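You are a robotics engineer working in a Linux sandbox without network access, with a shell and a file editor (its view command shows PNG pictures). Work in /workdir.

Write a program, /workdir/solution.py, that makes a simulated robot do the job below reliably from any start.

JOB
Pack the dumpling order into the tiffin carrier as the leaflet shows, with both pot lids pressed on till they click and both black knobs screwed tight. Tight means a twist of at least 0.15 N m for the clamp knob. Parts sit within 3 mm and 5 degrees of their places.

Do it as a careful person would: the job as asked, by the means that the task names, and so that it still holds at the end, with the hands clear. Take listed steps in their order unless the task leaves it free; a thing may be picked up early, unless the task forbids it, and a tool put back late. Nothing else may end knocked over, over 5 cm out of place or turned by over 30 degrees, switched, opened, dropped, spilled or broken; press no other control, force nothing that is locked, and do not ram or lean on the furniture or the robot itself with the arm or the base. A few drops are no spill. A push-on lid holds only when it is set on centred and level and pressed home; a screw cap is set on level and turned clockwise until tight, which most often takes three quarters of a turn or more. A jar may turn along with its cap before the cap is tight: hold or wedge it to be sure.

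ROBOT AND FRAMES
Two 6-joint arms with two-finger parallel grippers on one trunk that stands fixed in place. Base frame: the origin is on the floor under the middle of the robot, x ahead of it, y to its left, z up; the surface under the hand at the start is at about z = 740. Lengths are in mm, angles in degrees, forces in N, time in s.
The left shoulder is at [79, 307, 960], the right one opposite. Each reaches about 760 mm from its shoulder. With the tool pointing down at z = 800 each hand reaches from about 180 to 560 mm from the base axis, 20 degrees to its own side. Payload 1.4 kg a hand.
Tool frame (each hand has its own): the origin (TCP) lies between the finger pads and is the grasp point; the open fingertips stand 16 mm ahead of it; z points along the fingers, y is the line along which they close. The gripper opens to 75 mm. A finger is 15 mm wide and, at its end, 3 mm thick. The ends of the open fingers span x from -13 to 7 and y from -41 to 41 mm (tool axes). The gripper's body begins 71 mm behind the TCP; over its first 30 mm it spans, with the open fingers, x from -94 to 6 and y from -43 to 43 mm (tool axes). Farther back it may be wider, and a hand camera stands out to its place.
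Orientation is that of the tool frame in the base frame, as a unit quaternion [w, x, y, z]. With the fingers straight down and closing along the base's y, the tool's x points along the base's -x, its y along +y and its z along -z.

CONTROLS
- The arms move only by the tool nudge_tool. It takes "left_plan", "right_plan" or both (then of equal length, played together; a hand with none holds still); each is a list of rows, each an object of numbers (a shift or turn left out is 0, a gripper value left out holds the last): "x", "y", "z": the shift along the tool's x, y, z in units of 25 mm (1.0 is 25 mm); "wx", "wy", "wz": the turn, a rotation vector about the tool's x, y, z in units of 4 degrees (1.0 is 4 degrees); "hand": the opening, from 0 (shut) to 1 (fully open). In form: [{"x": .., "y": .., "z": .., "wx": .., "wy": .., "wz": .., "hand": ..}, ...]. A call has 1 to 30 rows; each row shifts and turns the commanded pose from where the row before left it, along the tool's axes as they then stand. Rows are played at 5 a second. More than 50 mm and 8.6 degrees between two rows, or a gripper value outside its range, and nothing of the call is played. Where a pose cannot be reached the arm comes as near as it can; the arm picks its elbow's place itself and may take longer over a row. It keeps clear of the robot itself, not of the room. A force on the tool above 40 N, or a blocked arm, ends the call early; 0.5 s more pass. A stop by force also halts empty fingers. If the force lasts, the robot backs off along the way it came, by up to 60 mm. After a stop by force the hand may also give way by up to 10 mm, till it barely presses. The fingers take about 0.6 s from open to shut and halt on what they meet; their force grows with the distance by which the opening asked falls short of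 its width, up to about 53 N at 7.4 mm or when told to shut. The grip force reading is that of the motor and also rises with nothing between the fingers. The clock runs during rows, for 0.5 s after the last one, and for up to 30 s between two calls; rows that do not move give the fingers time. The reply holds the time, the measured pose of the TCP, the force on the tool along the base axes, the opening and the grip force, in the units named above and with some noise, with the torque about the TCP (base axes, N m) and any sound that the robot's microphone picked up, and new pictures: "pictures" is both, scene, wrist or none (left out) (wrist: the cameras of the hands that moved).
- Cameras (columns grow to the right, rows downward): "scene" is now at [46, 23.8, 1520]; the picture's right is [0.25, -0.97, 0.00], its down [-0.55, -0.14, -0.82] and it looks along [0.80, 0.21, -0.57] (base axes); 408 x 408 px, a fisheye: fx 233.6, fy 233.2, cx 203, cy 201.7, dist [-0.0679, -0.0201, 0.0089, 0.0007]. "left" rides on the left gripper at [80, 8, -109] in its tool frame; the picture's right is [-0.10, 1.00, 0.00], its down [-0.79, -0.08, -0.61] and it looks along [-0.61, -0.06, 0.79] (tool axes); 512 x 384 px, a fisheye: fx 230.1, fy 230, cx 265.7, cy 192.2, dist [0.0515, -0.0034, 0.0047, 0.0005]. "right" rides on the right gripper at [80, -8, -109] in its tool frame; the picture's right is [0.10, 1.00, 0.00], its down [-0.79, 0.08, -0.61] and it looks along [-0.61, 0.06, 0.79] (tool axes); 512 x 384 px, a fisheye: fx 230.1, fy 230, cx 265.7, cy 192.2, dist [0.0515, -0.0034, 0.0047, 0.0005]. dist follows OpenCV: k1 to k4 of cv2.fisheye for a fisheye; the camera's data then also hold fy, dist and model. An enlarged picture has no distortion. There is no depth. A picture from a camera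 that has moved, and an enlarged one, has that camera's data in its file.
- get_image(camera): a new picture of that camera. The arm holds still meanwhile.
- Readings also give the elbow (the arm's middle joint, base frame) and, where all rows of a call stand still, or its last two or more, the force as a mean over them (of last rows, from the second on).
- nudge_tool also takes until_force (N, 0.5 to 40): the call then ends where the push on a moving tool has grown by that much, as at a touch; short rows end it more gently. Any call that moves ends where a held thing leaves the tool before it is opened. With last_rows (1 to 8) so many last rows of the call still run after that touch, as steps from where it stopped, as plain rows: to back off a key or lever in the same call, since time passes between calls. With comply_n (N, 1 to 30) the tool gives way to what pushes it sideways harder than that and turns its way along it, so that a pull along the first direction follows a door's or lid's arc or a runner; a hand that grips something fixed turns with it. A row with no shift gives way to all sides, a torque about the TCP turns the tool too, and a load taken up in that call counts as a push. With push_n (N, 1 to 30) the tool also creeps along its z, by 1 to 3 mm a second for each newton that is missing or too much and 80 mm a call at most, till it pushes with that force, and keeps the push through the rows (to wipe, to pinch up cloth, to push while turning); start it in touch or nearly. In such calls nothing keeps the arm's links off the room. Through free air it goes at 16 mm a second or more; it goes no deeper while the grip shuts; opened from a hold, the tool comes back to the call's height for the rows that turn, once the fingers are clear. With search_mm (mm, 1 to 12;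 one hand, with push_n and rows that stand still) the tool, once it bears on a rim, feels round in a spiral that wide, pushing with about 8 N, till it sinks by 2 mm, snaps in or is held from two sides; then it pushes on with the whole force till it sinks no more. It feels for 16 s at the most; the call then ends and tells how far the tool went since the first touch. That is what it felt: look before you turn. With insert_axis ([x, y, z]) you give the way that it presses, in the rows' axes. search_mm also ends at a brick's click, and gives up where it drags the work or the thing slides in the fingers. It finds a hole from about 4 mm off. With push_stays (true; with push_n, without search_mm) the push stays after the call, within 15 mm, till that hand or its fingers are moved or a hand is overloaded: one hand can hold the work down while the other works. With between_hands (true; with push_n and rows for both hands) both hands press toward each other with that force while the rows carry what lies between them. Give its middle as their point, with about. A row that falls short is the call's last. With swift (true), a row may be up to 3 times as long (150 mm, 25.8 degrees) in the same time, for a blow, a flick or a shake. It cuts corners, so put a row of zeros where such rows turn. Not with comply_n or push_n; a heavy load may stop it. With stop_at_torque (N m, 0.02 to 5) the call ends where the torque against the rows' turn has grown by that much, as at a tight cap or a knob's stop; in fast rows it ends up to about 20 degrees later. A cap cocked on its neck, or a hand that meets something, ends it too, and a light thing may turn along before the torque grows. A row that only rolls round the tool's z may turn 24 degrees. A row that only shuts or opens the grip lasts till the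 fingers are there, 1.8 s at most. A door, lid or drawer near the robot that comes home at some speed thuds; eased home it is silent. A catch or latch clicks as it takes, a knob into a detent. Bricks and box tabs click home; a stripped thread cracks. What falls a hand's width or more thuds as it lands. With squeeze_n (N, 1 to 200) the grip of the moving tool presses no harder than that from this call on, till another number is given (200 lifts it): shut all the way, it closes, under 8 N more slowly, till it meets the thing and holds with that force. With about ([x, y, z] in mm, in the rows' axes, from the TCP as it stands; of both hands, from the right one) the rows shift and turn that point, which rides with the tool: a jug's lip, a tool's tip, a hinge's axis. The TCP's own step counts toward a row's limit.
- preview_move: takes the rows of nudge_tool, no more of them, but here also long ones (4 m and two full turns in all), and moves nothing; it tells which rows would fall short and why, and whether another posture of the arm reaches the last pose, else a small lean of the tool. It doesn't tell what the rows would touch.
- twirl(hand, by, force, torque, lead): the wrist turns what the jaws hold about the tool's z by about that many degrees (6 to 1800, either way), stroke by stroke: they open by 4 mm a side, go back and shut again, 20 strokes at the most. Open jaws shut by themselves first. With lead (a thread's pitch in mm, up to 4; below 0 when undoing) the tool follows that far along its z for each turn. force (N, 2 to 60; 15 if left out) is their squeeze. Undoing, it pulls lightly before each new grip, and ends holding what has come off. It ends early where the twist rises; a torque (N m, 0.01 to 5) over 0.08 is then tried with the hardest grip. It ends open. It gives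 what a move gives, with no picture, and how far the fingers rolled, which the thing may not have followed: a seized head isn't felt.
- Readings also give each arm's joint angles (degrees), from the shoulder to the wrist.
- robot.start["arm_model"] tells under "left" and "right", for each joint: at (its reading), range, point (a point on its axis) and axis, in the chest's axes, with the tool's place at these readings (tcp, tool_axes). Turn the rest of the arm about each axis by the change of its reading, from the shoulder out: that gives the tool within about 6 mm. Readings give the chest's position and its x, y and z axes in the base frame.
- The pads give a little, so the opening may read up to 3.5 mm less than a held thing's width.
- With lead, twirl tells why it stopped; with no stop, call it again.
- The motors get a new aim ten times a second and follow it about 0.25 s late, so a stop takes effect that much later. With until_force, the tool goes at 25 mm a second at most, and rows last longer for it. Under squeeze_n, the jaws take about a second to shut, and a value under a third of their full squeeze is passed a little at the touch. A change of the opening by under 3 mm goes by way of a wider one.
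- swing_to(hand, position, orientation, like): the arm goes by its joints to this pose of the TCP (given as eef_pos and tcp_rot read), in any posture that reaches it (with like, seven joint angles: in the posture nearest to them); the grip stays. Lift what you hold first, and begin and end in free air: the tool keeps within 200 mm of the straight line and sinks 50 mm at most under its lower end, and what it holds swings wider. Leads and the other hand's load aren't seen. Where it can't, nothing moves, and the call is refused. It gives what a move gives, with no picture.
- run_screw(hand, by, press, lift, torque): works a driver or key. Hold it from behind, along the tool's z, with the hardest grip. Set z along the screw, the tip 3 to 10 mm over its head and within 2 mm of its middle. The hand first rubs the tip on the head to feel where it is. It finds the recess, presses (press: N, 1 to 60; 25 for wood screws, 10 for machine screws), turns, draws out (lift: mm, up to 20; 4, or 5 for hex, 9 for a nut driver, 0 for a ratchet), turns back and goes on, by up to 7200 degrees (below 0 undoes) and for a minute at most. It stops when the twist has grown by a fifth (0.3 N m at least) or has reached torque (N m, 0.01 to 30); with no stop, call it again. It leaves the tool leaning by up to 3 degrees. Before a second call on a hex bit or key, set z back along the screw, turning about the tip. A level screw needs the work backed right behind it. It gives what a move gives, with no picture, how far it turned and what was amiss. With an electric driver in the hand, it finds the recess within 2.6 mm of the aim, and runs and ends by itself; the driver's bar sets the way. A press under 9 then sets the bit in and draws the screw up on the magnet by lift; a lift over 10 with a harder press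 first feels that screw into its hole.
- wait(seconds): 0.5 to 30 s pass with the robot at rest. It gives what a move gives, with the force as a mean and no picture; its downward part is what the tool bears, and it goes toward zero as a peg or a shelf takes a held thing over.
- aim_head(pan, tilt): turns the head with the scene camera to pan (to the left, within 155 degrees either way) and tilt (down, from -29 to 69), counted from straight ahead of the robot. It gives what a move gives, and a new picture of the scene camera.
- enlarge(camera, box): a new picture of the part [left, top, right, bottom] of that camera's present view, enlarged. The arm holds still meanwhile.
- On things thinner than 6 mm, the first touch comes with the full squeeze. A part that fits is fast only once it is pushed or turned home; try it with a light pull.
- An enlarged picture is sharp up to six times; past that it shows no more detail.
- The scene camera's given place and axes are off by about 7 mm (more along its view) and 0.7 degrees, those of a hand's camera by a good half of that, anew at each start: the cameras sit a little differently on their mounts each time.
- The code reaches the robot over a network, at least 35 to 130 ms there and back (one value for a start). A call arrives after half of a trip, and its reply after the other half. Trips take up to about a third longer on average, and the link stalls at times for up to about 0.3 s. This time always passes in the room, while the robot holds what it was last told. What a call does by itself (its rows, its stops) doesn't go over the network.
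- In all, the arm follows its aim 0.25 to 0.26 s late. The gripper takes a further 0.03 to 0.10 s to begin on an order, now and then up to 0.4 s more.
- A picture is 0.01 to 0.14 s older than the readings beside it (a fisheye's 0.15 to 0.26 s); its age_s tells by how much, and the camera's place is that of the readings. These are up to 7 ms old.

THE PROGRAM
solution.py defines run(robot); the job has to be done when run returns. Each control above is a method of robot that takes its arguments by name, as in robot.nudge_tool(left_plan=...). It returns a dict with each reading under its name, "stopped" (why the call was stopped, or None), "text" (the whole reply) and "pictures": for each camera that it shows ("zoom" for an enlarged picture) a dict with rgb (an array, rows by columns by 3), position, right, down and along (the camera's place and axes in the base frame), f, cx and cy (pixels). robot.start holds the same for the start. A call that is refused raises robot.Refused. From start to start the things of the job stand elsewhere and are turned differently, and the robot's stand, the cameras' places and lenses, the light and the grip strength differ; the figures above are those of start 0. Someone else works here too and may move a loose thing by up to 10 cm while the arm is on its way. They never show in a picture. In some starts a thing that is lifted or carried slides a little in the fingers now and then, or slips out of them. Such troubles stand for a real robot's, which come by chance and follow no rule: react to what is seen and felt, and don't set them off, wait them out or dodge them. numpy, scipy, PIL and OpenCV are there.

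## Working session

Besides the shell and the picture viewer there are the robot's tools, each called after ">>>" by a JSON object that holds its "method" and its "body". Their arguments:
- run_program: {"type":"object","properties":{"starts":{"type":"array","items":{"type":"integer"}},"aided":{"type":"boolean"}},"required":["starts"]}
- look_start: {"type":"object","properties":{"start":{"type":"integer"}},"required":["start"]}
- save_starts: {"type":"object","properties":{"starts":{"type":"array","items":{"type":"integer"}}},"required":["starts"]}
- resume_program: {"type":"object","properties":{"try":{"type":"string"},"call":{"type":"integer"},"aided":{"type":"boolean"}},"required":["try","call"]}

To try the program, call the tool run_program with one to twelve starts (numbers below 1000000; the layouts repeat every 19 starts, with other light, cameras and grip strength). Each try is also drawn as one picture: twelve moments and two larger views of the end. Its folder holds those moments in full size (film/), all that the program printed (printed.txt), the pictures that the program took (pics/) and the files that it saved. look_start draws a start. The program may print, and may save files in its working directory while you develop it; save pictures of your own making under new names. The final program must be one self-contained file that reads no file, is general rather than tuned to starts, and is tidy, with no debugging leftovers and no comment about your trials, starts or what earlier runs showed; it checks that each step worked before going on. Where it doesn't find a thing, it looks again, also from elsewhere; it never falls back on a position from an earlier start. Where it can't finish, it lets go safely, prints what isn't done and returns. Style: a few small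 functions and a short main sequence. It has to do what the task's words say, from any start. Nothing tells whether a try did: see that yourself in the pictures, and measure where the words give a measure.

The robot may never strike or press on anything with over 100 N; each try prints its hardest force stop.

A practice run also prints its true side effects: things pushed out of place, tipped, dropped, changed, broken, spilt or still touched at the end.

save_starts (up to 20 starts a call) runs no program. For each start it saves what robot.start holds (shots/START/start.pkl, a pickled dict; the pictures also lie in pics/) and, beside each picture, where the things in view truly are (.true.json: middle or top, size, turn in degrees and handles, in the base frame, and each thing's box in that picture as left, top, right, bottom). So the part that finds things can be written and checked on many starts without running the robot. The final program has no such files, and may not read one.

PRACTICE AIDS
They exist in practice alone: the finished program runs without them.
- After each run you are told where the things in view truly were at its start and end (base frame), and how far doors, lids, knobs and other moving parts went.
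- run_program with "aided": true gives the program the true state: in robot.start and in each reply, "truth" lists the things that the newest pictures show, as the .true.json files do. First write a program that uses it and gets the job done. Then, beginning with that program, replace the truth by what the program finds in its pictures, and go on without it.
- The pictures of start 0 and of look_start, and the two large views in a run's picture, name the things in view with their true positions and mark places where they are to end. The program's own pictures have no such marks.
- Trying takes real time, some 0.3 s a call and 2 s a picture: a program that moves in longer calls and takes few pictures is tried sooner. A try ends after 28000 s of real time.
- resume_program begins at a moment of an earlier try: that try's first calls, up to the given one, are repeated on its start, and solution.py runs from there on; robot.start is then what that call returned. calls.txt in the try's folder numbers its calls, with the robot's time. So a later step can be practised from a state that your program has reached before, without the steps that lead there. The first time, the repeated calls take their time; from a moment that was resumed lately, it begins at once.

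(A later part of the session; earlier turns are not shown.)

```bash
cd /workdir; cat src/a_geometry.py src/e_arm.py
```

```text
"""Packs the dumpling order into the tiffin carrier, in the leaflet's order."""
import collections
import contextlib
import copy
import functools
import itertools

import cv2
import numpy as np
from numpy.linalg import inv, norm
from scipy import ndimage
from scipy.linalg import block_diag
from scipy.spatial import ConvexHull
from scipy.spatial.transform import Rotation

# ---------------------------------------------------------------- geometry (mm, degrees)

TABLE = 740.0
UP = np.array([0.0, 0.0, 1.0])
DOWN = np.diag([-1.0, 1.0, -1.0])       # tool axes with the fingers straight down


def rot(*vector):
    """The turn by a rotation vector: three numbers, or an array of any number of vectors."""
    v = np.array(vector if len(vector) == 3 else vector[0], float)
    return Rotation.from_rotvec(v.reshape(-1, 3), degrees=True).as_matrix().reshape(v.shape + (3,))


def rotvec(R):
    return Rotation.from_matrix(R[:3, :3]).as_rotvec(degrees=True)


def pose(p=(0, 0, 0), R=np.eye(3)):
    T = np.zeros(np.broadcast_shapes(np.shape(p)[:-1], R.shape[:-2]) + (4, 4))
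    T[..., :3, :3], T[..., :3, 3], T[..., 3, 3] = R, p, 1
    return T


def flat(x, y, z, yaw=0.0):
    return pose((x, y, z), rot(0, 0, yaw))


def apply(T, points):
    return np.asarray(points) @ T[..., :3, :3].swapaxes(-1, -2) + (T[..., None, :3, 3] if T.ndim > 2 else T[:3, 3])


def shifted(T, shift, turn=(0, 0, 0)):
    """T shifted along, and turned on the spot about, the base axes."""
    return pose(T[..., :3, 3] + shift, rot(turn) @ T[..., :3, :3])


def backed(T, distance):
    """A tool pose drawn back along the fingers."""
    return T @ pose(-np.multiply.outer(distance, UP))


def gap(A, B):
    """The shift and turn (base axes) that take pose A to pose B."""
    return np.r_[B[:3, 3] - A[:3, 3], rotvec(B[:3, :3] @ A[:3, :3].T)]


def unit(v):
    return v / (norm(v, axis=-1, keepdims=True) + 1e-12)


def wrap(angle, period=360):
    return (angle + period / 2) % period - period / 2


def yaw_of(T):
    return np.degrees(np.arctan2(T[1, 0], T[0, 0]))


def tilt_of(T):
    return np.degrees(np.arccos(np.clip(T[..., 2, 2], -1, 1)))


# ---------------------------------------------------------------- an arm

SIDES = {"left": 1, "right": -1}
# Base, shoulder, elbow, wrist pitch, wrist yaw and roll: each joint's place on the link before it, and its axis.
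JOINTS = [((60, 0, 960), 2), ((20, 0, 0), 1), ((0, 0, 264), 1), ((245, 0, 60), 1), ((74, 0, 0), 2), ((0, 0, 0), 0)]
LIMITS = np.array([(-100, 100), (-85, 115), (26, 170), (-86, 86), (-84, 84), (-114, 114)])
SLACK = np.array([.15, .45, .35, .25, .28, .18])    # degrees by which a joint trails its aim
UPPER_ARM, FOREARM, FOREARM_BEND = 264.0, np.hypot(245, 60), np.degrees(np.arctan2(60, 245))
WRIST_TO_TOOL = pose((166.3, 0, -44), rot(0, 90, 0))
# How far the readings may err: each joint, the pose of the arm's foot and that of the tool.
DOUBT = np.diag(np.r_[.5, 1, .5, 4, 1.5, 2, 9, 9, 9, .7, .7, .7, 2, 2, 2, .4, .4, .4] ** 2)


class Setback(Exception):
    """Something is not as expected: look again and start the step afresh."""


def expect(condition, trouble):
    if not condition:
        raise Setback(trouble)


def links(side, q):
    """The poses of the forearm, the wrist and the tool at the joint angles (any number of them)."""
    poses = [flat(0, 300 * SIDES[side], 0)]
    for (place, axis), angle in zip(JOINTS, np.moveaxis(q - (0, 0, 90, 0, 0, 0), -1, 0)):
        poses.append(poses[-1] @ pose(place, rot(np.multiply.outer(angle, np.eye(3)[axis]))))
    return poses[3], poses[4], poses[6] @ WRIST_TO_TOOL


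def inverse(side, T):
    """The joint angles for tool poses (any number of them); the elbow is straight where they are too far."""
    W = T @ inv(WRIST_TO_TOOL)
    x, y, z = np.moveaxis(W[..., :3, 3] - (60, 300 * SIDES[side], 960), -1, 0)
    base = np.arctan2(y, x)
    c, s = np.cos(base)[..., None], np.sin(base)[..., None]
    ahead, aside = c * W[..., 0, :3] + s * W[..., 1, :3], c * W[..., 1, :3] - s * W[..., 0, :3]
    pitch = np.arctan2(-W[..., 2, 0], ahead[..., 0])
    r, z = np.hypot(x, y) - 20 - 74 * np.cos(pitch), z + 74 * np.sin(pitch)
    bend = np.arccos(np.clip((r * r + z * z - UPPER_ARM ** 2 - FOREARM ** 2) / (2 * UPPER_ARM * FOREARM), -1, 1))
    shoulder = np.arctan2(r, z) - np.arctan2(FOREARM * np.sin(bend), UPPER_ARM + FOREARM * np.cos(bend))
    elbow = bend + np.radians(FOREARM_BEND)
    return np.degrees(np.stack([base, shoulder, elbow, pitch - shoulder - elbow + np.pi / 2,
                                np.arcsin(np.clip(aside[..., 0], -1, 1)), np.arctan2(-aside[..., 2], aside[..., 1])], -1))


def within_limits(q, spare=0.0):
    """The nearest joint angles inside the limits; a hand that is too far is drawn in at the same height and pitch."""
    q = q + np.maximum(LIMITS[2, 0] - spare - q[..., 2:3], 0) * (0, -.5, 1, -.5, 0, 0)
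    return np.clip(q, LIMITS[:, 0] - spare, LIMITS[:, 1] + spare)


def between(A, B, step=30.0, turn=6.0):
    """Poses from A (left out) to B in a straight line."""
    d = gap(A, B)
    count = int(max(norm(d[:3]) / step, norm(d[3:]) / turn)) + 1
    return [shifted(A, d[:3] * k / count, d[3:] * k / count) for k in range(1, count + 1)]


def sweep(start, end, step):
    """Joint angles from start (left out) to end, all joints at once."""
    return np.linspace(start, end, int((abs(end - start) * (1, 1, .8, .7, .7, .5)).max() / step) + 2)[1:]


class Arm:
    """Moves a hand to true poses. How the readings err is learnt from the hand's camera."""

    def __init__(self, robot, side):
        self.robot, self.side = robot, side
        self.errors, self.doubt = np.zeros(18), DOUBT
        self.rest = (np.zeros(6), np.zeros(3))      # what the last look left unexplained, and where
        self.parts = [Thing(kind, np.eye(4)) for kind in ("forearm", "wrist", "hand")]
        for part, shape in zip(self.parts, (FOREARM_SHAPE, WRIST_SHAPE, None)):
            part.shape, part.margin = shape, 1.5
        self.hand, self.clicked = self.parts[2], False
        self.held = self.origin = None              # what it holds, and where that lay
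        self.pads = Thing("pads", np.eye(4))        # carries the held thing, and shifts as that slides
        self.take(robot.start)
        self.command, self.target = self.read, self.q
        self.sense, self.bias = np.ones(6), np.zeros(6)     # each joint's last direction, and its sag
        self.camera = Thing("camera", inv(self.read) @ camera_pose(robot.start["pictures"][side]))
        self.camera.parent = self.pads.parent = self.hand
        self.whole = View(robot.start["pictures"][side], self.camera)
        usual = pose((450, 250 * SIDES[side], 800), DOWN)
        self.learn(inverse(side, usual), usual, (5, 5, 5, 99, 99, 99))

    def take(self, reply):
        w, x, y, z = reply[self.side + "_tcp_rot"]
        self.read = pose(reply[self.side + "_eef_pos"], Rotation.from_quat([x, y, z, w]).as_matrix())
        self.q, self.width = inverse(self.side, self.read), reply[self.side + "_gripper_width"]
        self.twist, self.hand.shape = reply[self.side + "_torque"][2], hand_shape(round(self.width))
        self.clicked |= "snap" in str(reply.get("heard"))
        for part, T in zip(self.parts, (*self.model(self.q)[:2], self.true(self.q))):
            part.T = T

    def model(self, q, errors=None):
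        """Where the forearm, the wrist and the tool are at these readings of the joints."""
        e = self.errors if errors is None else errors
        forearm, wrist, tool = (pose(e[6:9], rot(e[9:12])) @ T for T in links(self.side, q + e[:6]))
        return forearm, wrist, tool @ pose(e[12:15], rot(e[15:]))

    def joints(self, T):
        """The readings of the joints that the model gives for tool poses."""
        e = self.errors
        return inverse(self.side, inv(pose(e[6:9], rot(e[9:12]))) @ T @ inv(pose(e[12:15], rot(e[15:])))) - e[:6]

    def room(self, T):
        """How many degrees the joints stay inside their limits at tool poses; below 0 is out of reach."""
        q = self.joints(T)
        q[..., 2] += min(self.errors[2], 0)
        return np.minimum(q - LIMITS[:, 0], LIMITS[:, 1] - q).min(-1)

    def leftover(self, T):
        return self.rest[0] * np.exp(-(norm(T[:3, 3] - self.rest[1]) / 150) ** 2)

    def true(self, q):
        T = self.model(q)[2]
        return shifted(T, *np.split(self.leftover(T), 2))

    def aim(self, T):
        """The readings for a tool pose; past the wrist's limit the hand tilts about its fingertips."""
        T = shifted(T, *np.split(-self.leftover(T), 2))
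        for _ in range(4):
            q = self.joints(T)
            T = shifted(T, 0, rot(0, 0, q[0]) @ (0, .6 * min(LIMITS[3, 1] + 1 - q[3], 0), 0))
        return q

    def slopes(self, q):
        T = self.model(q)[2]
        return np.array([gap(T, self.model(q, self.errors + d)[2]) for d in np.eye(18) * .01]).T / .01

    def uncertainty(self):
        """How far the hand may be off (see fit); less where it has just looked."""
        J = np.kron(np.eye(2), self.hand.T[:3, :3].T) @ self.slopes(self.q)
        play = min(1 + norm(self.hand.at - self.rest[1]) / 100, 2.5)
        return np.hypot(np.sqrt(np.diag(J @ self.doubt @ J.T)), play * np.repeat([1, .25], 3))

    def learn(self, q, T, noise=(1.5, 1.5, 1.5, .35, .35, .35)):
        """Takes in that at the readings q the hand is truly at T."""
        J, before = self.slopes(q), self.errors
        gain = self.doubt @ J.T @ inv(J @ self.doubt @ J.T + np.diag(np.square(noise)))
        for _ in range(3):
            self.errors = before + gain @ (gap(self.model(q)[2], T) + J @ (self.errors - before))
        self.doubt = self.doubt - gain @ J @ self.doubt + 1e-4 * DOUBT
        self.rest = (gap(self.model(q)[2], T), T[:3, 3].copy())

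    def commands(self, path):
        """The poses to command for joint angles, each joint led by as much as its friction holds it back."""
        aims, far = [], self.target
        for q in path:
            self.sense = np.where((q - far) * self.sense < -.1, -self.sense, self.sense)
            far = np.where((q - far) * self.sense > 0, q, far)
            aims.append(q + self.sense * SLACK + self.bias)
        self.target = path[-1]
        return links(self.side, within_limits(np.array(aims), 1.5))[2]

    def follow(self, path, opening=None):
        play({self: path}, opening)

    def go(self, goal, step=20.0):
        """Goes to the goal in a straight line."""
        self.follow([self.aim(T) for T in between(self.true(self.target), goal, step, step / 4)])
        expect(self.miss(goal) < 35, "the %s hand is blocked" % self.side)

    def trim(self, share=.85):
        """Makes up for how far the arm is off its aim."""
        bias = self.bias + share * (self.target - self.q)
        self.bias = bias / max(abs(bias).max() / 4, 1)

    def miss(self, goal, spots=((0, 0, 0),)):
        """How far the spots (tool frame) are from where the goal has them; height counts less."""
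        return norm((apply(goal, spots) - apply(self.hand.T, spots)) * (1, 1, .55), axis=1).max()

    def arrive(self, goal, tolerance, spots=((0, 0, 0),), tries=4):
        """Comes down to the goal again and again, always the same way, till it is met."""
        wanted = self.aim(goal)
        back = self.aim(shifted(goal, 5 * UP)) - wanted
        back += np.where(abs(back) > .15, np.sign(back), -self.sense) * .25
        for k in range(tries):
            self.follow([*sweep(self.target, wanted + back, 2), *(wanted + back * share for share in (1, .5, 0))])
            if self.miss(goal, spots) < tolerance or k == tries - 1:
                return
            self.trim(.5 if k else .85)

    def reset(self):
        """Sets the commanded pose anew, as after a stop it is only roughly known."""
        x, y, z, w = Rotation.from_matrix(self.command[:3, :3]).as_quat().tolist()
        with contextlib.suppress(self.robot.Refused):
            self.take(self.robot.swing_to(hand=self.side, position=self.command[:3, 3].tolist(), orientation=[w, x, y, z]))
        self.bias = np.zeros(6)

    def grip(self, opening, force=200):
        self.take(self.robot.nudge_tool(**{self.side + "_plan": [{"hand": opening / 75}, {}]}, squeeze_n=force))
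        return self.width

    def snap(self, around=None, size=60):
        """A view of the hand's camera: all of it, or enlarged to size (mm) round a point."""
        if around is None:
            return View(self.robot.get_image(camera=self.side)["pictures"][self.side], self.camera)
        return enlarged(self.robot, self.side, self.whole, around, size)


def play(paths, opening=None, **stop):
    """Takes each arm through its joint angles and lets it come to rest. Returns whether the stop asked for ended it."""
    commands = {arm: arm.commands(path) for arm, path in paths.items()}
    stages = [{arm: arm.command for arm in paths}]
    for goals in zip(*commands.values()):
        lines = [between(stages[-1][arm], goal, 48, 8.4) for arm, goal in zip(paths, goals)]
        stages += [{arm: line[min(k, len(line) - 1)] for arm, line in zip(paths, lines)}
                   for k in range(max(map(len, lines)))]
    stages += stages[-1:] * 2
    for first in range(0, len(stages) - 1, 30):
        poses = {arm: [stage[arm] for stage in stages[first:first + 31]] for arm in paths}
        plans = {arm.side + "_plan": [row(A, B, opening) for A, B in zip(line, line[1:])] for arm, line in poses.items()}
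        reply = next(iter(paths)).robot.nudge_tool(**plans, **stop)
        for arm, line in poses.items():
            arm.take(reply)
            arm.command = line[-1]
            if reply["stopped"]:
                arm.target, arm.command = arm.q, arm.read
        if reply["stopped"]:
            expect(stop and "torque" in reply["stopped"], reply["stopped"])
            return True
    return False


def row(A, B, opening):
    step = inv(A) @ B
    values = dict(zip(("x", "y", "z", "wx", "wy", "wz"), np.r_[step[:3, 3] / 25, rotvec(step) / 4].round(5).tolist()))
    return values if opening is None else {**values, "hand": opening / 75}


def enlarged(robot, name, whole, around, size):
    middle, half = whole.pixels(around), whole.f[0] * size / 2 / norm(around - whole.camera.at)
    half = min(max(half, whole.size[0] / 12), whole.size[1] / 2 - 1)
    middle = np.clip(middle, half, whole.size - half)
    area = [int(v) for v in (*(middle - half), *(middle + half))]
    return View(robot.enlarge(camera=name, box=area)["pictures"]["zoom"], whole.camera)
```

```bash
cd /workdir; cat src/f_world.py; cat dev/xp.py; cat dev/exp.py
```

```text
# ---------------------------------------------------------------- what is where

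PARKED = np.array([0, -25, 85, 45, 0, 0.0])     # joint angles: raised, and out of the scene camera's sight
SCENE_PLAY = np.array([1.5, 1.5, 1.5, .15, .15, .15])
STACK = ("frame", "blue tin", "yellow tin", "red tin", "cover")


def slide(thing, across=.25, down=1.5):
    """The freedom (see fit) of a held thing. How far away a small one is can't be seen, so one way must be known."""
    most = max(across, down)
    if thing.kind == "handle":      # its round bar can roll between the fingers
        return np.array([most, .5, most, 2, .7 * most, .5])
    return np.array([most, .5, most, .3, most, .5] if thing.shape.big else [across, .35, down, .3, .7 * most, .5])


class World:
    """The things of the job as last seen, and the ways to look at them."""

    def __init__(self, robot):
        self.robot, self.things, self.bounds, self.busy = robot, [], None, None
        self.first = None                       # the first top view, kept till every part in it is known
        self.packed = {}                        # the thing that each finished step has put in place
        self.turns = collections.Counter()      # how far each knob has been screwed
        self.snug = set()                       # the knobs that have begun to resist
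        self.arms = [Arm(robot, side) for side in SIDES]
        picture = robot.aim_head(pan=0, tilt=55)["pictures"]["scene"]
        self.head = Thing("camera", camera_pose(picture))
        self.whole = View(picture, self.head)

    def of_kind(self, kind):
        return [thing for thing in self.things if thing.kind == kind]

    def loose(self, kind):
        return [thing for thing in self.of_kind(kind) if thing not in self.packed.values()]

    def hiders(self):
        return self.things + [part for arm in self.arms for part in arm.parts]

    def missing(self):
        return {kind: KIT[kind][0] - len(self.of_kind(kind)) for kind in KIT if len(self.of_kind(kind)) < KIT[kind][0]}

    def stack(self):
        """The frame and the tins and cover on it, from the bottom up."""
        return sorted((thing for thing in self.things if thing.kind in STACK
                       and (thing.kind == "frame" or thing.parent in self.things)), key=lambda thing: thing.at[2])

    def forget(self, thing):
        self.things = [other for other in self.things if not other.rides_on(thing)]

    def survey(self):
        """Checks the known things and seeks the others with the scene camera; the arms must be parked."""
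        places = [(x, y, TABLE + 10) for x in (430, 690) for y in (20, -210, -440, 250, 480)]
        views = [enlarged(self.robot, "scene", self.whole, np.array(p), 320) for p in places]
        top, known = TopView(views, self.bounds), {thing: level(2, 1) for thing in self.things if not thing.parent}
        self.review(top, fit(views, self.things, self.hiders(), {self.head: SCENE_PLAY, **known}, 5))
        self.seek(top)
        if not self.bounds:
            for _ in range(2):
                fit(views, self.things, self.things,
                    {self.head: np.array([1, 1, 9, .7, .7, .1]), **{thing: level(20, 3) for thing in self.things}}, 3)
                top = TopView(views)
                self.seek(top)
            self.bounds, self.first = top.bounds, top
            self.chart()

    def chart(self):
        """Maps the wall and whatever on the table is not a known part."""
        if self.first:
            heights = self.first.strangers(self.things)
            self.ground = ndimage.maximum_filter(heights, 25)
            self.leeway = CELL * ndimage.distance_transform_edt(heights == TABLE) - 6
        if not self.missing():
            self.first = None

    def review(self, top, shares):
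        """Forgets the loose things that are no longer where they were, and follows the carrier if it was moved."""
        stack = self.stack()
        for thing, (share, seen) in shares.items():
            if thing not in [*self.packed.values(), *stack[:len(stack) > 1]] and share < .4 and seen > 8:
                self.forget(thing)
        if len(stack) > 1 and shares[stack[-1]][0] < .35:
            others = [thing for thing in self.things if not thing.rides_on(stack[0])]
            for found in top.find(stack[-1].kind, 1, others, stack[-1].at[2]):
                turn = yaw_of(stack[0].T) + wrap(yaw_of(found.T) - yaw_of(stack[0].T), 180)
                stack[0].T = flat(*found.at[:2], TABLE, turn)

    def seek(self, top):
        """Seeks what is missing on the bare table, then in tins and on the carrier."""
        for kind, count in self.missing().items():
            self.things += top.find(kind, count, self.things)
        for foot in [TABLE] + [thing.at[2] for thing in self.stack()[1:]][-1:] if self.bounds else ():
            for kind, count in self.missing().items():
                z = foot + (LID_SEAT if kind == "lid" and foot > TABLE + 2 * TIN_HEIGHT else TIN_FLOOR)
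                self.things += top.find(kind, count, self.things, z, among=True)
        self.chart()

    def look(self, arm, free={}, close=(), reach=6.0):
        """Corrects the poses of the hand, of what it holds and of the free things. Returns how well each is seen.

        close: points and sizes for enlarged views, with which the scene camera looks too.
        """
        views = [arm.snap()] + [arm.snap(*spot) for spot in close]
        free = {arm.hand: arm.uncertainty(), **({arm.pads: slide(arm.held)} if arm.held else {}), **free}
        if arm.held and arm.held.shape.big:
            self.find_in_hand(arm, views[0])
        if close:
            views += [enlarged(self.robot, "scene", self.whole, np.mean([p for p, _ in close], 0), 280)]
            free[self.head] = SCENE_PLAY
        shown = [thing for thing in self.things if views[0].shows(apply(thing.T, thing.shape.corners[::5])).any()]
        loose = {thing: level(1, .5 * bool(thing.shape.period)) for thing in shown if not thing.parent}
        fit(views, shown, self.hiders(), free, reach)
        shares = fit(views, shown, self.hiders(), {**loose, **free}, 2)
        arm.learn(arm.q, arm.hand.T)
        for thing in loose:
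            if shares[thing][0] < .2 and shares[thing][1] > 25 and norm(thing.at - arm.camera.at) < 320:
                self.follow_up(thing, views[0])
        return collections.defaultdict(lambda: (0, 0), shares)

    def find_in_hand(self, arm, view):
        """Seeks a held thing that isn't seen well at its place farther across and along the fingers."""
        start, best, mark = arm.pads.local, arm.pads.local, None
        for x, z in ((0, 0), (7, 0), (-7, 0), (14, 0), (-14, 0), (0, 7)):
            arm.pads.local = start @ pose((x, 0, z))
            share, seen = fit([view], [arm.held], self.hiders(), {arm.pads: slide(arm.held, 2, 2)}, 4)[arm.held]
            if mark is None:
                mark = share + .1
                if share > .65 or seen < 8:
                    break
            elif share > mark and seen > 8:
                best, mark = arm.pads.local, share
        arm.pads.local = best

    def follow_up(self, thing, view):
        """Seeks a thing that isn't seen at its place round about it, in this view and with the scene camera."""
        others = [other for other in self.hiders() if other is not thing]
        for view in (view, enlarged(self.robot, "scene", self.whole, thing.at, 380)):
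            for found in TopView([view], self.bounds).find(thing.kind, 1, others):
                if norm(found.at - thing.at) < 130:
                    thing.T = found.T
                    return

    def find_fingertips(self, arm):
        """Corrects where the camera sits on the hand."""
        tips = Thing("fingertips", arm.hand.T)
        tips.shape = fingertips_shape(arm.width)
        views = [arm.snap(), arm.snap(arm.hand.at, 120)]
        return [fit(views, [tips], [], {arm.camera: np.array([4, 4, 4, 0, 0, 0])}, reach) for reach in (9, 3)][-1][tips]

    def find_bearings(self, arm):
        """Turns the hand's pose till the coloured things fall where its camera sees them."""
        view, start = arm.snap(), arm.hand.T
        hsv = cv2.cvtColor(view.rgb, cv2.COLOR_RGB2HSV)
        turns = np.array(list(itertools.product(range(-8, 9, 2), range(-12, 13, 2), range(-6, 7, 2))))
        backs = np.array([start @ inv(shifted(start, 0, turn)) for turn in turns])
        scores = -.002 * (turns ** 2).sum(1)
        for thing in self.things:
            _, look, length, width, heights = KIT[thing.kind]
            if look in ("red", "blue", "yellow", "leaf", "green"):
                seen = cv2.GaussianBlur(np.float32(has_hue(hsv, look)), (0, 0), 2)
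                for rim, weight in ((-8, 1), (24, -.5)):
                    points = apply(thing.T, outline(length + rim, width + rim, 8, np.mean(heights), steps=3))
                    points = points @ backs[:, :3, :3].transpose(0, 2, 1) + backs[:, None, :3, 3]
                    u, v = np.moveaxis(np.clip(view.pixels(points), 0, view.size - 1).astype(int), -1, 0)
                    scores += weight * (seen[v, u] * view.shows(points)).mean(1)
        arm.hand.T = shifted(start, 0, turns[scores.argmax()])
        for reach in (16, 6):
            shares = fit([view], self.things, self.hiders(), {arm.hand: np.array([8, 8, 8, 3, 3, 3])}, reach)
        arm.learn(arm.q, arm.hand.T)
        return agreement(shares)


def tool(x,y,z,heading=0,tilt=0,roll=0):
    return pose((x,y,z),rot(0,0,heading)@rot(0,-tilt,0)@rot(0,0,roll)@DOWN)
fmt=lambda v:'['+' '.join('%.1f'%x for x in v)+']'
def dump(w,a,name):
    vs=[({**{k:x for k,x in v.picture.items() if k!='rgb'},'png':cv2.imencode('.png',v.picture['rgb'])[1]},v.camera.T,v.camera is w.head) for v in w.views if hasattr(v,'picture')]
    pickle.dump(dict(views=vs,things=[(t.kind,t.T,t is a.held,t.parent.kind if t.parent else None) for t in w.things],arms=[([p.T for p in b.parts],b.width,b is a) for b in w.arms]),open('%04d_%s.look'%(w.robot.n,name),'wb'))
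def undump(f):
    d=pickle.load(open(f,'rb')); parts=[]; things=[]
    for Ts,width,me in d['arms']:
        ps=[Thing('part',T) for T in Ts]
        for p,sh in zip(ps,(FOREARM_SHAPE,WRIST_SHAPE,hand_shape(round(width)))): p.shape,p.margin=sh,1.5
        parts+=ps
        if me: hand,wd=ps[2],width
    for k,T,held,par in d['things']:
        t=Thing(k,T,hand if held else None); t.held,t.par=held,par; things.append(t)
        if held and k=='parcel': t.shape=parcel_shape(wd+.5)
    views=[View({**p,'rgb':cv2.imdecode(p['png'],1)},Thing('camera',T,None if sc else hand)) for p,T,sc in d['views']]
    return views,things,things+parts,hand
def hook():
    v0=View.__init__
    def vi(s,p,c): v0(s,p,c); s.picture=p
    View.__init__=vi
    import inspect,traceback
    g=globals(); look0,arrive0,survey0=World.look,Arm.arrive,World.survey
    fit0=g['fit']; last=[]
    def fit1(views,*a,**k):
        if inspect.currentframe().f_back.f_code.co_name in('look','<listcomp>'): last[:]=views
        return fit0(views,*a,**k)
    g['fit']=fit1
    def look(w,a,free={},close=(),reach=6.):
        h=a.hand.T; old={t:t.local for t in list(free)+([a.pads] if a.held else [])}; sh=look0(w,a,free,close,reach); w.views=list(last)
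        name='_'.join(f.function for f in inspect.stack(0)[2:0:-1])
        print('[%d] %s %.2f'%(w.robot.n,name,agreement(sh)),a.side[0],fmt(gap(h,a.hand.T)),*[f'| {t.kind} {sh[a.held if t is a.pads else t][0]:.2f} {fmt(gap(np.eye(4) if t is a.pads else T,t.local))}' for t,T in old.items()],
              *['LOW %s %.2f/%d'%(t.kind,*v) for t,v in sh.items() if v[0]<.25 and v[1]>25],flush=True); shot(w,name); dump(w,a,name); return sh
    def arrive(a,G,tol,spots=((0,0,0),),tries=4):
        n=a.robot.n; arrive0(a,G,tol,spots,tries); print('    arrive %d miss %.1f'%(a.robot.n-n,a.miss(G,spots)),fmt(gap(G,a.hand.T)) if a.miss(G,spots)>tol else '')
    def survey(w):
        old={t:t.at for t in w.things}; survey0(w)
        print('[%d] survey'%w.robot.n,len(w.things),w.missing(),*(['new %s %s'%(t.kind,fmt([*t.at,yaw_of(t.T)])) for t in w.things if t not in old] if old else []),*['gone %s %s'%(t.kind,fmt(p)) for t,p in old.items() if t not in w.things],flush=True)
    fu0=World.follow_up
    def fu(w,t,v): p=t.at; fu0(w,t,v); print('   follow_up',t.kind,fmt(p),'->',fmt(t.at))
    World.look,Arm.arrive,World.survey,World.follow_up=look,arrive,survey,fu
    log=open('log.txt','w'); import builtins
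    def pr(*a,**k):
        builtins.print(*a,file=log,flush=True)
        if str(a[0]).startswith(('Setback','Not ','t=','!')): builtins.print(*a)
    g['print']=pr
    def wrapf(name,before=None,after=None):
        f=g[name]
        @functools.wraps(f)
        def h(*a,**k):
            if before: before(*a,**k)
            r=f(*a,**k)
            if after: after(*a,**k)
            return r
        g[name]=h
    def bp(w,step): print('== step',LEAFLET.index(step),step.kind,step.x,'[%d] t=%.0f'%(w.robot.n,w.robot.t),flush=True); checkpoint(w,'s%d_%d'%(LEAFLET.index(step),w.robot.n))
    wrapf('pack',bp); wrapf('tighten',bp)
    wrapf('fetch_frame',lambda w:checkpoint(w,'fetch_%d'%w.robot.n))
    wrapf('draw_frame',lambda w,f,p:(print('== draw',fmt([*f.at,yaw_of(f.T)]),'->',fmt(p[-1][:2,3])),checkpoint(w,'draw_%d'%w.robot.n)),lambda w,f,p:print('   frame',fmt([*f.at,yaw_of(f.T)])))
    wrapf('draw_over',lambda w,a,t,h,p:print('-- over',t.kind,fmt(gap(p,t.local)),fmt(h[:3,3])))
    ld0=g['look_down']
    def ld1(w,a,t,p): r=ld0(w,a,t,p); print('   off %.1f'%r,fmt(gap(p,t.local)[[0,1,5]]),fmt([*t.at,yaw_of(t.T)])); return r
    g['look_down']=ld1
    fih0=World.find_in_hand
    def fih(w,a,v):
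        s=a.pads.local; fih0(w,a,v)
        if a.pads.local is not s: print('   IN HAND',a.held.kind,fmt(gap(s,a.pads.local)))
    World.find_in_hand=fih
    ih=g['is_home']
    def ih2(w,a,t): r=ih(w,a,t); print('-- home',t.kind,r); return r
    g['is_home']=ih2
    wrapf('take_stock',lambda w:checkpoint(w,'stock_%d'%w.robot.n))
    wrapf('pick_up',lambda w,a,t,gr:print('-- pick',t.kind,fmt([*t.at,yaw_of(t.T)]),a.side,'cost %.1f tilt %.0f'%(gr.cost,180-tilt_of(t.T@gr.pick)),fmt(gr.hold[:3,3]),flush=True),lambda w,a,t,gr:print('   width',a.width))
    def al(w,a,*_): g['_last']=a.held
    def lies(w,a,*_):
        t=_last; print('-- lies',t.kind,fmt([*t.local[:3,3],yaw_of(t.local)]),'world',fmt([*t.at,yaw_of(t.T)]),flush=True)
    for n in ('set_down','set_in','cap','thread'): wrapf(n,al,lies)
    def lg(w,a,holder,seat): state(a,'let go',holder)
    wrapf('let_go',lg)
    wrapf('rake',lambda w,t,a,tool,s:(print('-- rake',t.kind,fmt([*t.at,yaw_of(t.T)]),a.side,'tilt %.0f'%(180-tilt_of(tool)),fmt(s)),checkpoint(w,'rake_%d'%w.robot.n)))
    wrapf('bring_near',lambda w,t,go:print('-- near',t.kind))
    tk0=g['turn_knob']
    def tk(w,a,k,poses):
        n=w.robot.n; s=a.hand.at-poses[0][:3,3]; r=tk0(w,a,k,poses); print('   stroke',a.side[0],len(poses),fmt(s),'turns %.2f'%w.turns[k],r,'calls',w.robot.n-n,'M',a.twists[n-w.robot.n:-2][-6:],'t=%.0f'%w.robot.t); return r
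    g['turn_knob']=tk
    t0=Arm.take
    def take(a,r): t0(a,r); a.reply=r; a.twists=getattr(a,'twists',[])[-60:]+[a.twist]
    Arm.take=take
    LEAFLET[:]=[s._replace(place=g[s.place.__name__]) if s.place else s for s in LEAFLET]
def final(w):
    print('t=%.0f calls %d'%(w.robot.t,w.robot.n)); checkpoint(w,'end')
    for t in w.things:
        if t.parent or t.kind=='frame': print('  ',t.kind,fmt([*t.at,yaw_of(t.T)]),fmt([*t.local[:3,3],yaw_of(t.local)]))
ALL=np.array([5,5,5,5,5,5.])
def truth(r,*names):
    for t in r.get('truth') or []:
        if any(n in t['name'] for n in names): print('      T',t['name'],t['centre'],'size',t['size'],'yaw',t['yaw'],'tilt',t.get('tilt'),t.get('foot_top_z'))
def tsnap(w,a,*names): truth(w.robot.get_image(camera=a.side),*names)
def state(a,tag,holder=None):
    r=a.reply; t=a.held
    print('   ',tag,'[%d]'%a.robot.n,'hand',fmt(a.hand.at),'F',r[a.side+'_wrist_force'],'M',r[a.side+'_torque'],'w',a.width,*([fmt((inv(holder.T)@t.T)[:3,3]),'tilt %.1f'%tilt_of(t.T)] if t and holder else []))
hook()
import traceback
def attempt(action,w,*a):
    try: action(w,*a); return True
    except Exception as e:
        print('Setback [%d]'%w.robot.n,repr(e)[:110],[f.name for f in traceback.extract_tb(e.__traceback__) if f.name not in('h','expect','attempt','advance')][-3:])
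        w.setbacks=getattr(w,'setbacks',0)+1
        if w.setbacks>12: raise RuntimeError('too many setbacks')
        return False
def finish(w):
    try: work(w)
    except Exception: print('!',traceback.format_exc()[-500:])
    w.setbacks=0; attempt(clear_hands,w); print('! open',[LEAFLET.index(s) for s in open_steps(w)]); final(w)
def experiment(robot):
    w=World(Recorder(robot)); attempt(get_ready,w); checkpoint(w,'ready'); finish(w)
```

```bash
cd /workdir; ls runs | tail -8; grep -n -E "^-- |off|over|look_down" runs/032_start121/log.txt | head -120
```

```text
029_start25
029_start30
030_start30
031_start30
032_start118
032_start121
032_start122
032_start123
3:[20] attempt_get_ready 0.69 l [1.9 0.5 -0.0 -0.1 0.1 0.3] LOW cover 0.13/87
6:-- pick parcel [454.2 121.1 740.0 149.7] left cost 0.0 tilt 0 [0.0 0.0 23.5]
17:-- lies parcel [411.6 239.7 740.0 -179.5] world [411.6 239.7 740.0 -179.5]
18:-- pick parcel [368.4 46.1 740.0 97.5] right cost 0.0 tilt 0 [0.0 0.0 23.5]
28:-- lies parcel [411.6 -240.1 740.0 44.8] world [411.6 -240.1 740.0 44.8]
29:-- pick pot [396.8 -36.4 740.0 0.1] right cost 0.0 tilt 0 [0.0 0.0 25.0]
39:-- lies pot [446.2 -301.6 740.0 -45.0] world [446.2 -301.6 740.0 -45.0]
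40:-- pick dish [483.8 -19.3 740.0 0.1] right cost 0.0 tilt 0 [0.0 0.0 25.0]
51:-- lies dish [435.1 -168.1 740.0 -45.0] world [435.1 -168.1 740.0 -45.0]
52:-- pick lid [385.3 -110.4 740.0 0.1] right cost 0.0 tilt 0 [0.0 0.0 18.0]
62:-- lies lid [373.6 -324.4 740.0 -45.0] world [373.6 -324.4 740.0 -45.0]
63:-- pick knob [442.7 42.6 740.0 -0.1] left cost 0.0 tilt 0 [0.0 0.0 19.5]
74:-- lies knob [469.5 203.9 740.0 -90.0] world [469.5 203.9 740.0 -90.0]
87:-- pick blue tin [636.3 312.3 740.0 87.7] left cost 1.0 tilt 22 [-3.1 41.0 27.5]
88:[161] reach_for_see 0.58 l [-2.4 -0.8 -0.9 0.1 -0.7 0.1] | blue tin 0.75 [-1.4 0.6 -0.0 0.0 0.0 1.1] LOW yellow tin 0.00/93 LOW cover 0.22/32
90:[166] reach_for_see 0.52 l [-0.5 -0.5 -1.2 0.1 0.2 0.0] | blue tin 0.54 [-1.0 -0.0 -0.0 0.0 -0.0 0.2] LOW yellow tin 0.00/46 LOW cover 0.08/104
108:-- home blue tin True
109:-- lies blue tin [0.0 0.0 7.0 0.0] world [372.8 -4.6 747.0 86.6]
111:-- pick parcel [412.3 -242.0 740.0 45.3] right cost 0.2 tilt 10 [1.9 0.0 24.5]
125:[234] ld1_look_down 0.78 r [-0.8 -0.5 0.3 -0.1 0.5 -0.0] | parcel 0.78 [0.9 -1.3 0.0 0.0 -0.0 0.6]
126:   off 1.6 [0.9 -1.3 0.6] [369.4 -53.3 751.0 -2.5]
127:-- lies parcel [-49.1 -1.3 4.0 -89.4] world [369.4 -53.3 751.0 -2.5]
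129:-- pick parcel [411.5 240.6 740.0 -179.8] left cost 0.2 tilt 10 [-1.9 0.0 24.5]
141:[261] ld1_look_down 0.75 l [-3.0 -1.4 0.6 0.1 0.5 -0.1] | parcel 0.81 [1.2 0.3 0.0 -0.0 0.0 -0.1]
142:   off 1.2 [1.2 0.3 -0.1] [374.2 48.3 751.0 176.6]
143:-- lies parcel [51.2 0.3 4.0 89.9] world [374.2 48.3 751.0 176.6]
145:-- pick parcel [411.1 298.2 740.0 5.1] left cost 0.0 tilt 0 [0.0 0.0 23.5]
155:[285] ld1_look_down 0.74 l [-1.0 -1.1 -0.0 0.1 0.0 -0.2] | parcel 0.85 [0.5 -0.1 0.0 -0.0 0.0 -0.2]
156:   off 0.6 [0.5 -0.1 -0.2] [371.8 -2.1 751.0 -3.7]
157:-- lies parcel [0.5 -0.1 4.0 -90.2] world [371.8 -2.1 751.0 -3.7]
159:-- pick yellow tin [511.3 -142.5 740.0 97.4] right cost 0.4 tilt 10 [-1.6 41.0 27.1]
178:-- home yellow tin True
179:-- lies yellow tin [0.0 0.0 43.0 180.0] world [371.5 -2.6 783.0 -93.2]
181:-- pick parcel [406.0 382.0 740.0 9.6] left cost 0.2 tilt 10 [1.9 0.0 24.5]
184:[335] reach_for_see 0.78 l [0.2 -0.0 -0.1 -0.0 0.0 -0.0] | parcel 0.90 [0.2 0.1 0.0 0.0 -0.0 -0.4] LOW cover 0.24/70
194:[360] ld1_look_down 0.76 l [-2.9 -1.5 -0.1 0.2 0.3 -0.3] | parcel 0.89 [0.2 -0.7 0.0 0.0 -0.0 0.8]
195:   off 0.7 [0.2 -0.7 0.8] [373.7 46.0 787.0 -2.6]
196:-- lies parcel [-49.8 -0.7 4.0 90.8] world [373.7 46.0 787.0 -2.6]
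198:-- pick parcel [370.8 484.4 740.0 84.2] left cost 2.3 tilt 0 [-14.0 0.0 23.5]
208:[383] ld1_look_down 0.76 l [-1.4 -1.5 -0.9 0.2 0.1 -0.2] | parcel 0.78 [0.0 1.1 -0.0 -0.0 -0.0 -0.8]
209:   off 1.1 [0.0 1.1 -0.8] [369.5 -53.0 787.0 175.7]
210:-- lies parcel [50.0 1.1 4.0 -90.8] world [369.5 -53.0 787.0 175.7]
212:-- pick parcel [440.2 506.1 740.0 23.6] left cost 0.4 tilt 10 [-1.9 0.0 24.5]
222:[407] ld1_look_down 0.73 l [-0.9 -0.5 -0.7 -0.1 -0.1 -0.3] | parcel 0.72 [-1.8 -1.2 0.0 0.0 -0.0 -1.8]
223:   off 2.2 [-1.8 -1.2 -1.8] [370.2 -1.7 787.0 -5.3]
224:-- over parcel [-1.8 -1.2 0.0 0.0 -0.0 -1.8] [-2.7 -1.4 21.5]
228:[420] ld1_look_down 0.75 l [-1.0 -0.9 -1.1 0.1 0.0 -0.3] | parcel 0.86 [1.1 2.2 0.0 -0.0 -0.0 0.5]
229:   off 2.4 [1.1 2.2 0.5] [373.3 -5.3 787.0 -2.8]
230:-- over parcel [1.1 2.2 0.0 -0.0 -0.0 0.5] [-2.7 -1.4 21.5]
234:[436] ld1_look_down 0.75 l [-1.4 -2.2 -0.5 0.3 -0.2 -0.4] | parcel 0.89 [2.0 3.3 -0.0 -0.0 0.0 -0.1]
235:   off 3.8 [2.0 3.3 -0.1] [373.9 -5.9 787.0 -3.0]
236:-- over parcel [2.0 3.3 -0.0 -0.0 0.0 -0.1] [-2.7 -1.4 21.5]
241:[455] ld1_look_down 0.74 l [-1.4 -1.9 -0.7 0.3 -0.2 -0.3] | parcel 0.77 [2.4 2.0 0.0 0.0 -0.0 2.3]
242:   off 3.1 [2.4 2.0 2.3] [372.4 -5.8 787.0 -0.6]
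243:Not quite done: a parcel lies 3.1 mm off its place in the yellow tin
244:-- lies parcel [2.4 2.0 4.0 92.3] world [372.4 -5.8 787.0 -0.6]
246:-- pick red tin [515.9 320.1 740.0 89.7] left cost 0.0 tilt 0 [0.0 -41.0 27.0]
261:-- home red tin True
262:-- lies red tin [0.0 0.0 79.0 180.0] world [371.2 -4.1 819.0 -93.3]
264:-- pick dish [435.1 -168.4 740.0 -45.0] right cost 0.0 tilt 0 [0.0 0.0 25.0]
275:[519] ld1_look_down 0.70 r [0.2 1.1 -2.0 0.0 -0.3 0.1] | dish 0.66 [-1.0 1.0 0.0 -0.0 -0.0 0.0] LOW lid 0.00/52
276:   off 1.4 [-1.0 1.0 0.0] [372.0 -1.3 823.0 -123.3]
277:-- lies dish [-1.0 1.0 4.0 -30.0] world [372.0 -1.3 823.0 -123.3]
279:-- pick pot [376.4 -180.0 740.0 -0.3] right cost 0.7 tilt 10 [-1.7 -1.0 26.0]
289:[541] ld1_look_down 0.74 r [0.2 0.5 0.7 -0.5 0.1 0.1] | pot 0.98 [-1.2 -1.1 0.0 0.0 -0.0 -0.0]
290:   off 1.6 [-1.2 -1.1 -0.0] [372.7 53.0 823.0 41.8]
291:-- lies pot [-56.2 -1.1 4.0 135.0] world [372.7 53.0 823.0 41.8]
293:-- pick pot [446.7 -301.8 740.0 -45.0] right cost 0.0 tilt 0 [0.0 0.0 25.0]
304:[562] ld1_look_down 0.72 r [-0.4 -0.4 0.2 -0.0 -0.1 0.0] | pot 0.99 [-1.0 -0.7 -0.0 -0.0 0.0 -0.0]
305:   off 1.2 [-1.0 -0.7 -0.0] [366.6 -57.5 823.0 86.6]
306:-- lies pot [54.0 -0.7 4.0 180.0] world [366.6 -57.5 823.0 86.6]
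308:-- pick lid [373.4 -323.4 740.0 -45.0] right cost 0.0 tilt 0 [0.0 0.0 18.0]
327:-- lies lid [-55.5 -0.6 20.0 15.0] world [372.4 52.1 839.0 -78.1]
329:-- pick lid [560.2 -355.1 740.0 0.5] right cost 0.0 tilt 0 [0.0 0.0 18.0]
343:-- lies lid [54.1 -0.9 20.0 45.0] world [365.6 -56.8 839.0 -48.5]
344:== step 14 cover 0 [633] t=1036
345:-- pick cover [636.3 -175.9 740.0 91.7] right cost 7.1 tilt 45 [7.8 -0.0 20.8]
346:[635] reach_for_see 0.74 r [1.1 -0.2 -1.2 0.2 0.5 -0.0] | cover 0.67 [1.3 0.2 0.0 0.0 -0.0 -0.6]
348:[637] reach_for_see 0.75 r [0.6 0.3 -0.4 0.1 0.1 -0.0] | cover 0.69 [-0.3 0.3 0.0 0.0 -0.0 -0.1]
349:   IN HAND cover [-8.3 -0.5 8.1 -0.3 1.2 -0.8]
360:[670] ih2_is_home 0.78 r [-1.4 1.9 -0.1 -0.0 -0.0 0.1] | cover 0.79 [1.1 0.1 1.2 -0.5 -0.3 0.2]
361:-- home cover True
362:-- lies cover [0.0 0.0 115.0 180.0] world [370.3 -3.7 855.0 -93.5]
364:-- pick handle [664.7 71.8 740.0 89.7] left cost 0.8 tilt 40 [0.0 2.6 39.1]
378:-- home handle True
379:-- lies handle [0.0 0.0 129.0 0.0] world [370.4 -3.8 869.0 86.4]
381:-- pick knob [470.0 202.6 740.0 -90.0] left cost 1.3 tilt 20 [-3.8 0.0 20.9]
396:-- home knob True
397:-- lies knob [-96.0 0.0 138.5 -135.0] world [363.9 -99.7 878.5 -48.6]
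399:-- pick knob [410.5 190.1 740.0 0.2] left cost 0.0 tilt 0 [0.0 0.0 19.5]
413:-- home knob True
414:-- lies knob [96.0 0.0 138.5 150.0] world [376.6 92.3 878.5 -123.7]
524:   cover [370.5 -3.5 855.0 -94.6] [0.0 0.0 115.0 180.0]
```

```bash
cd /workdir; sed -n 212,246p runs/032_start121/log.txt | cut -c1-220; for r in 118 123 122; do echo == $r; grep -n -E "^-- over|^   off" runs/032_start$r/log.txt | cut -c1-160; done; cat dev/k8.py; ls runs/032_start121 | grep -E "^04[0-5]"
```

```text
-- pick parcel [440.2 506.1 740.0 23.6] left cost 0.4 tilt 10 [-1.9 0.0 24.5]
[385] reach_for_see 0.77 l [0.5 -4.3 -0.8 -0.2 0.6 -0.1] | parcel 0.91 [0.2 -3.3 0.0 0.0 -0.0 -0.0]
    arrive 4 miss 1.1 
[390] reach_for_see 0.78 l [-0.1 -0.6 0.5 -0.2 0.3 0.0] | parcel 0.89 [-0.7 0.3 -0.0 0.0 -0.0 0.2]
[394] pick_up_check_held 0.79 l [-0.9 0.9 -0.5 -0.0 -0.0 -0.0] | pads 0.98 [-2.2 -0.4 -1.9 0.1 10.5 -0.1]
   width 22.9
[397] align_check_held 0.75 l [1.1 1.7 0.0 -0.3 0.0 0.1] | pads 0.87 [-2.3 -0.7 -2.7 0.1 11.6 -0.3]
    arrive 2 miss 0.8 
[400] align_check_held 0.70 l [-0.1 -0.3 0.1 -0.1 0.1 0.1] | pads 0.85 [-2.2 -0.6 -2.2 0.1 11.6 -0.3]
    let go [401] hand [367.6 -1.8 808.5] F [1.2, 0.2, 0.8] M [-0.01, 0.03, -0.02] w 22.9 [0.0 -0.3 3.6] tilt 0.1
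[407] ld1_look_down 0.73 l [-0.9 -0.5 -0.7 -0.1 -0.1 -0.3] | parcel 0.72 [-1.8 -1.2 0.0 0.0 -0.0 -1.8]
   off 2.2 [-1.8 -1.2 -1.8] [370.2 -1.7 787.0 -5.3]
-- over parcel [-1.8 -1.2 0.0 0.0 -0.0 -1.8] [-2.7 -1.4 21.5]
[409] reach_for_see 0.72 l [0.7 0.5 1.1 -0.0 0.1 0.4] | parcel 0.57 [-0.0 0.0 0.0 0.0 -0.0 -0.0]
    arrive 1 miss 0.8 
[411] reach_for_see 0.71 l [0.2 0.0 -0.0 0.1 -0.1 0.1] | parcel 0.55 [-0.0 0.0 0.0 0.0 -0.0 0.0]
[420] ld1_look_down 0.75 l [-1.0 -0.9 -1.1 0.1 0.0 -0.3] | parcel 0.86 [1.1 2.2 0.0 -0.0 -0.0 0.5]
   off 2.4 [1.1 2.2 0.5] [373.3 -5.3 787.0 -2.8]
-- over parcel [1.1 2.2 0.0 -0.0 -0.0 0.5] [-2.7 -1.4 21.5]
[422] reach_for_see 0.73 l [0.7 0.6 0.9 -0.1 0.0 0.3] | parcel 0.70 [-0.0 0.0 0.0 0.0 -0.0 -0.0]
    arrive 1 miss 0.9 
[424] reach_for_see 0.73 l [0.3 0.1 0.0 -0.1 -0.1 0.0] | parcel 0.65 [-0.0 0.0 0.0 0.0 -0.0 -0.0]
[436] ld1_look_down 0.75 l [-1.4 -2.2 -0.5 0.3 -0.2 -0.4] | parcel 0.89 [2.0 3.3 -0.0 -0.0 0.0 -0.1]
   off 3.8 [2.0 3.3 -0.1] [373.9 -5.9 787.0 -3.0]
-- over parcel [2.0 3.3 -0.0 -0.0 0.0 -0.1] [-2.7 -1.4 21.5]
[438] reach_for_see 0.71 l [1.0 1.9 0.6 -0.2 0.3 0.3] | parcel 0.63 [-0.0 0.0 0.0 0.0 -0.0 -0.0]
    arrive 1 miss 0.6 
[440] reach_for_see 0.70 l [-0.1 0.4 0.1 -0.1 -0.1 -0.1] | parcel 0.59 [-0.0 0.0 0.0 0.0 -0.0 -0.0]
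    arrive 3 miss 0.7 
[455] ld1_look_down 0.74 l [-1.4 -1.9 -0.7 0.3 -0.2 -0.3] | parcel 0.77 [2.4 2.0 0.0 0.0 -0.0 2.3]
   off 3.1 [2.4 2.0 2.3] [372.4 -5.8 787.0 -0.6]
Not quite done: a parcel lies 3.1 mm off its place in the yellow tin
-- lies parcel [2.4 2.0 4.0 92.3] world [372.4 -5.8 787.0 -0.6]
== step 8 red tin 0 [455] t=748
-- pick red tin [515.9 320.1 740.0 89.7] left cost 0.0 tilt 0 [0.0 -41.0 27.0]
== 118
129:   off 0.8 [0.8 -0.2 -0.2] [410.8 -49.4 751.0 0.3]
144:   off 0.4 [-0.0 -0.4 -0.2] [410.5 49.0 751.0 -180.0]
161:   off 1.1 [0.9 0.6 -0.6] [409.7 -0.1 751.0 179.9]
202:   off 3.2 [-2.9 1.3 0.7] [411.1 52.8 787.0 1.1]
203:-- over parcel [-2.9 1.3 0.0 -0.0 -0.0 0.7] [-14.5 -3.2 23.3]
209:   off 3.6 [-3.5 0.9 -0.1] [410.4 53.1 787.0 0.4]
210:-- over parcel [-3.5 0.9 0.0 -0.0 -0.0 -0.1] [-14.5 -3.2 23.3]
215:   off 1.6 [-1.6 0.0 -0.0] [409.6 51.2 787.0 0.5]
236:   off 1.2 [0.8 0.9 1.8] [411.2 -50.7 787.0 2.3]
251:   off 0.5 [0.5 0.2 -0.2] [410.0 -0.5 787.0 0.3]
284:   off 0.3 [0.2 -0.2 -0.0] [409.7 -0.4 823.0 -74.1]
300:   off 0.8 [0.6 0.6 0.0] [409.8 -55.8 823.0 -164.4]
315:   off 1.5 [-1.1 -1.1 -0.0] [410.4 53.8 823.0 90.5]
== 123
123:   off 1.6 [-0.4 1.6 -0.4] [407.6 50.7 751.0 0.6]
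137:   off 0.4 [0.4 -0.2 -0.3] [407.7 -49.6 751.0 0.3]
154:   off 1.4 [-0.9 -1.1 0.2] [405.6 1.4 751.0 -179.0]
194:   off 1.5 [-0.5 1.4 0.4] [406.6 -49.5 787.0 -179.2]
211:   off 4.0 [1.1 3.8 -1.0] [402.6 51.2 787.0 0.0]
212:-- over parcel [1.1 3.8 0.0 -0.0 0.0 -1.0] [-17.1 -2.7 19.6]
217:   off 2.4 [-2.3 0.3 -0.3] [406.1 47.4 787.0 0.9]
218:-- over parcel [-2.3 0.3 0.0 -0.0 0.0 -0.3] [-17.1 -2.7 19.6]
223:   off 2.4 [-2.4 0.0 -0.6] [406.7 47.3 787.0 0.5]
224:-- over parcel [-2.4 0.0 0.0 -0.0 0.0 -0.6] [-17.1 -2.7 19.6]
229:   off 2.3 [-2.2 0.4 -0.5] [406.5 47.3 787.0 0.6]
245:   off 2.9 [0.8 2.8 0.1] [404.8 -0.6 787.0 -179.0]
246:-- over parcel [0.8 2.8 -0.0 -0.0 0.0 0.1] [-0.0 -1.7 24.5]
251:   off 2.1 [0.1 2.1 -0.3] [405.3 -1.2 787.0 -179.3]
252:-- over parcel [0.1 2.1 0.0 -0.0 0.0 -0.3] [-0.0 -1.7 24.5]
258:   off 1.0 [0.2 -1.0 0.0] [408.3 -0.8 787.0 -179.0]
292:   off 1.3 [1.1 0.7 -0.0] [406.1 -0.8 823.0 136.0]
307:   off 1.3 [0.8 1.0 0.0] [405.5 -54.6 823.0 90.8]
323:   off 1.4 [1.3 0.6 0.0] [404.9 57.2 823.0 -59.6]
== 122
101:   off 0.9 [-0.9 -0.4 -0.9] [391.7 78.5 751.0 179.5]
118:   off 1.2 [1.0 -0.5 -0.1] [392.8 -24.7 751.0 0.3]
132:   off 1.2 [0.6 1.1 -0.5] [393.4 26.7 751.0 0.1]
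168:   off 1.8 [1.7 0.5 -0.1] [392.2 -21.1 787.0 -179.7]
184:   off 1.1 [1.1 -0.2 -0.3] [391.5 78.1 787.0 -179.9]
199:   off 1.0 [-0.3 0.9 0.1] [391.0 26.8 787.0 0.4]
237:   off 1.2 [0.8 -1.0 -0.0] [390.8 26.6 823.0 0.1]
254:   off 1.7 [-0.3 -1.7 0.0] [389.4 82.7 823.0 90.6]
275:   off 0.6 [0.5 -0.4 0.0] [392.2 -27.8 823.0 0.3]
from load import *
def rd(r,s):
    w,x,y,z=r[s+'_tcp_rot']; return pose(r[s+'_eef_pos'],Rotation.from_quat([x,y,z,w]).as_matrix())
run,a,b,s=sys.argv[1:5]; C=None
for n,name,kw,r,_ in calls(run):
    if name=='swing_to' and kw['hand']==s:
        w,x,y,z=kw['orientation']; C=pose(kw['position'],Rotation.from_quat([x,y,z,w]).as_matrix())
    if name=='nudge_tool' and s+'_plan' in kw:
        if C is None: continue
        for row_ in kw[s+'_plan']: C=C@pose([25*row_.get(k,0) for k in 'xyz'],rot(*[4*row_.get(k,0) for k in('wx','wy','wz')]))
        if r['stopped']: C=rd(r,s)
        if int(a)<=n<=int(b): print(n,len(kw[s+'_plan']),'cmd',fmt(C[:3,3]),'read',fmt(rd(r,s)[:3,3]),'q',inverse(s,rd(r,s)).round(2),'cmd-q',(inverse(s,C)-inverse(s,rd(r,s))).round(2),'F',r[s+'_wrist_force'])
0400_align_check_held.jpg
0400_align_check_held.look
0407_ld1_look_down.jpg
0407_ld1_look_down.look
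0409_reach_for_see.jpg
0409_reach_for_see.look
0411_reach_for_see.jpg
0411_reach_for_see.look
0420_ld1_look_down.jpg
0420_ld1_look_down.look
0422_reach_for_see.jpg
0422_reach_for_see.look
0424_reach_for_see.jpg
0424_reach_for_see.look
0436_ld1_look_down.jpg
0436_ld1_look_down.look
0438_reach_for_see.jpg
0438_reach_for_see.look
0440_reach_for_see.jpg
0440_reach_for_see.look
0455_ld1_look_down.jpg
0455_ld1_look_down.look
0457_reach_for_see.jpg
0457_reach_for_see.look
```

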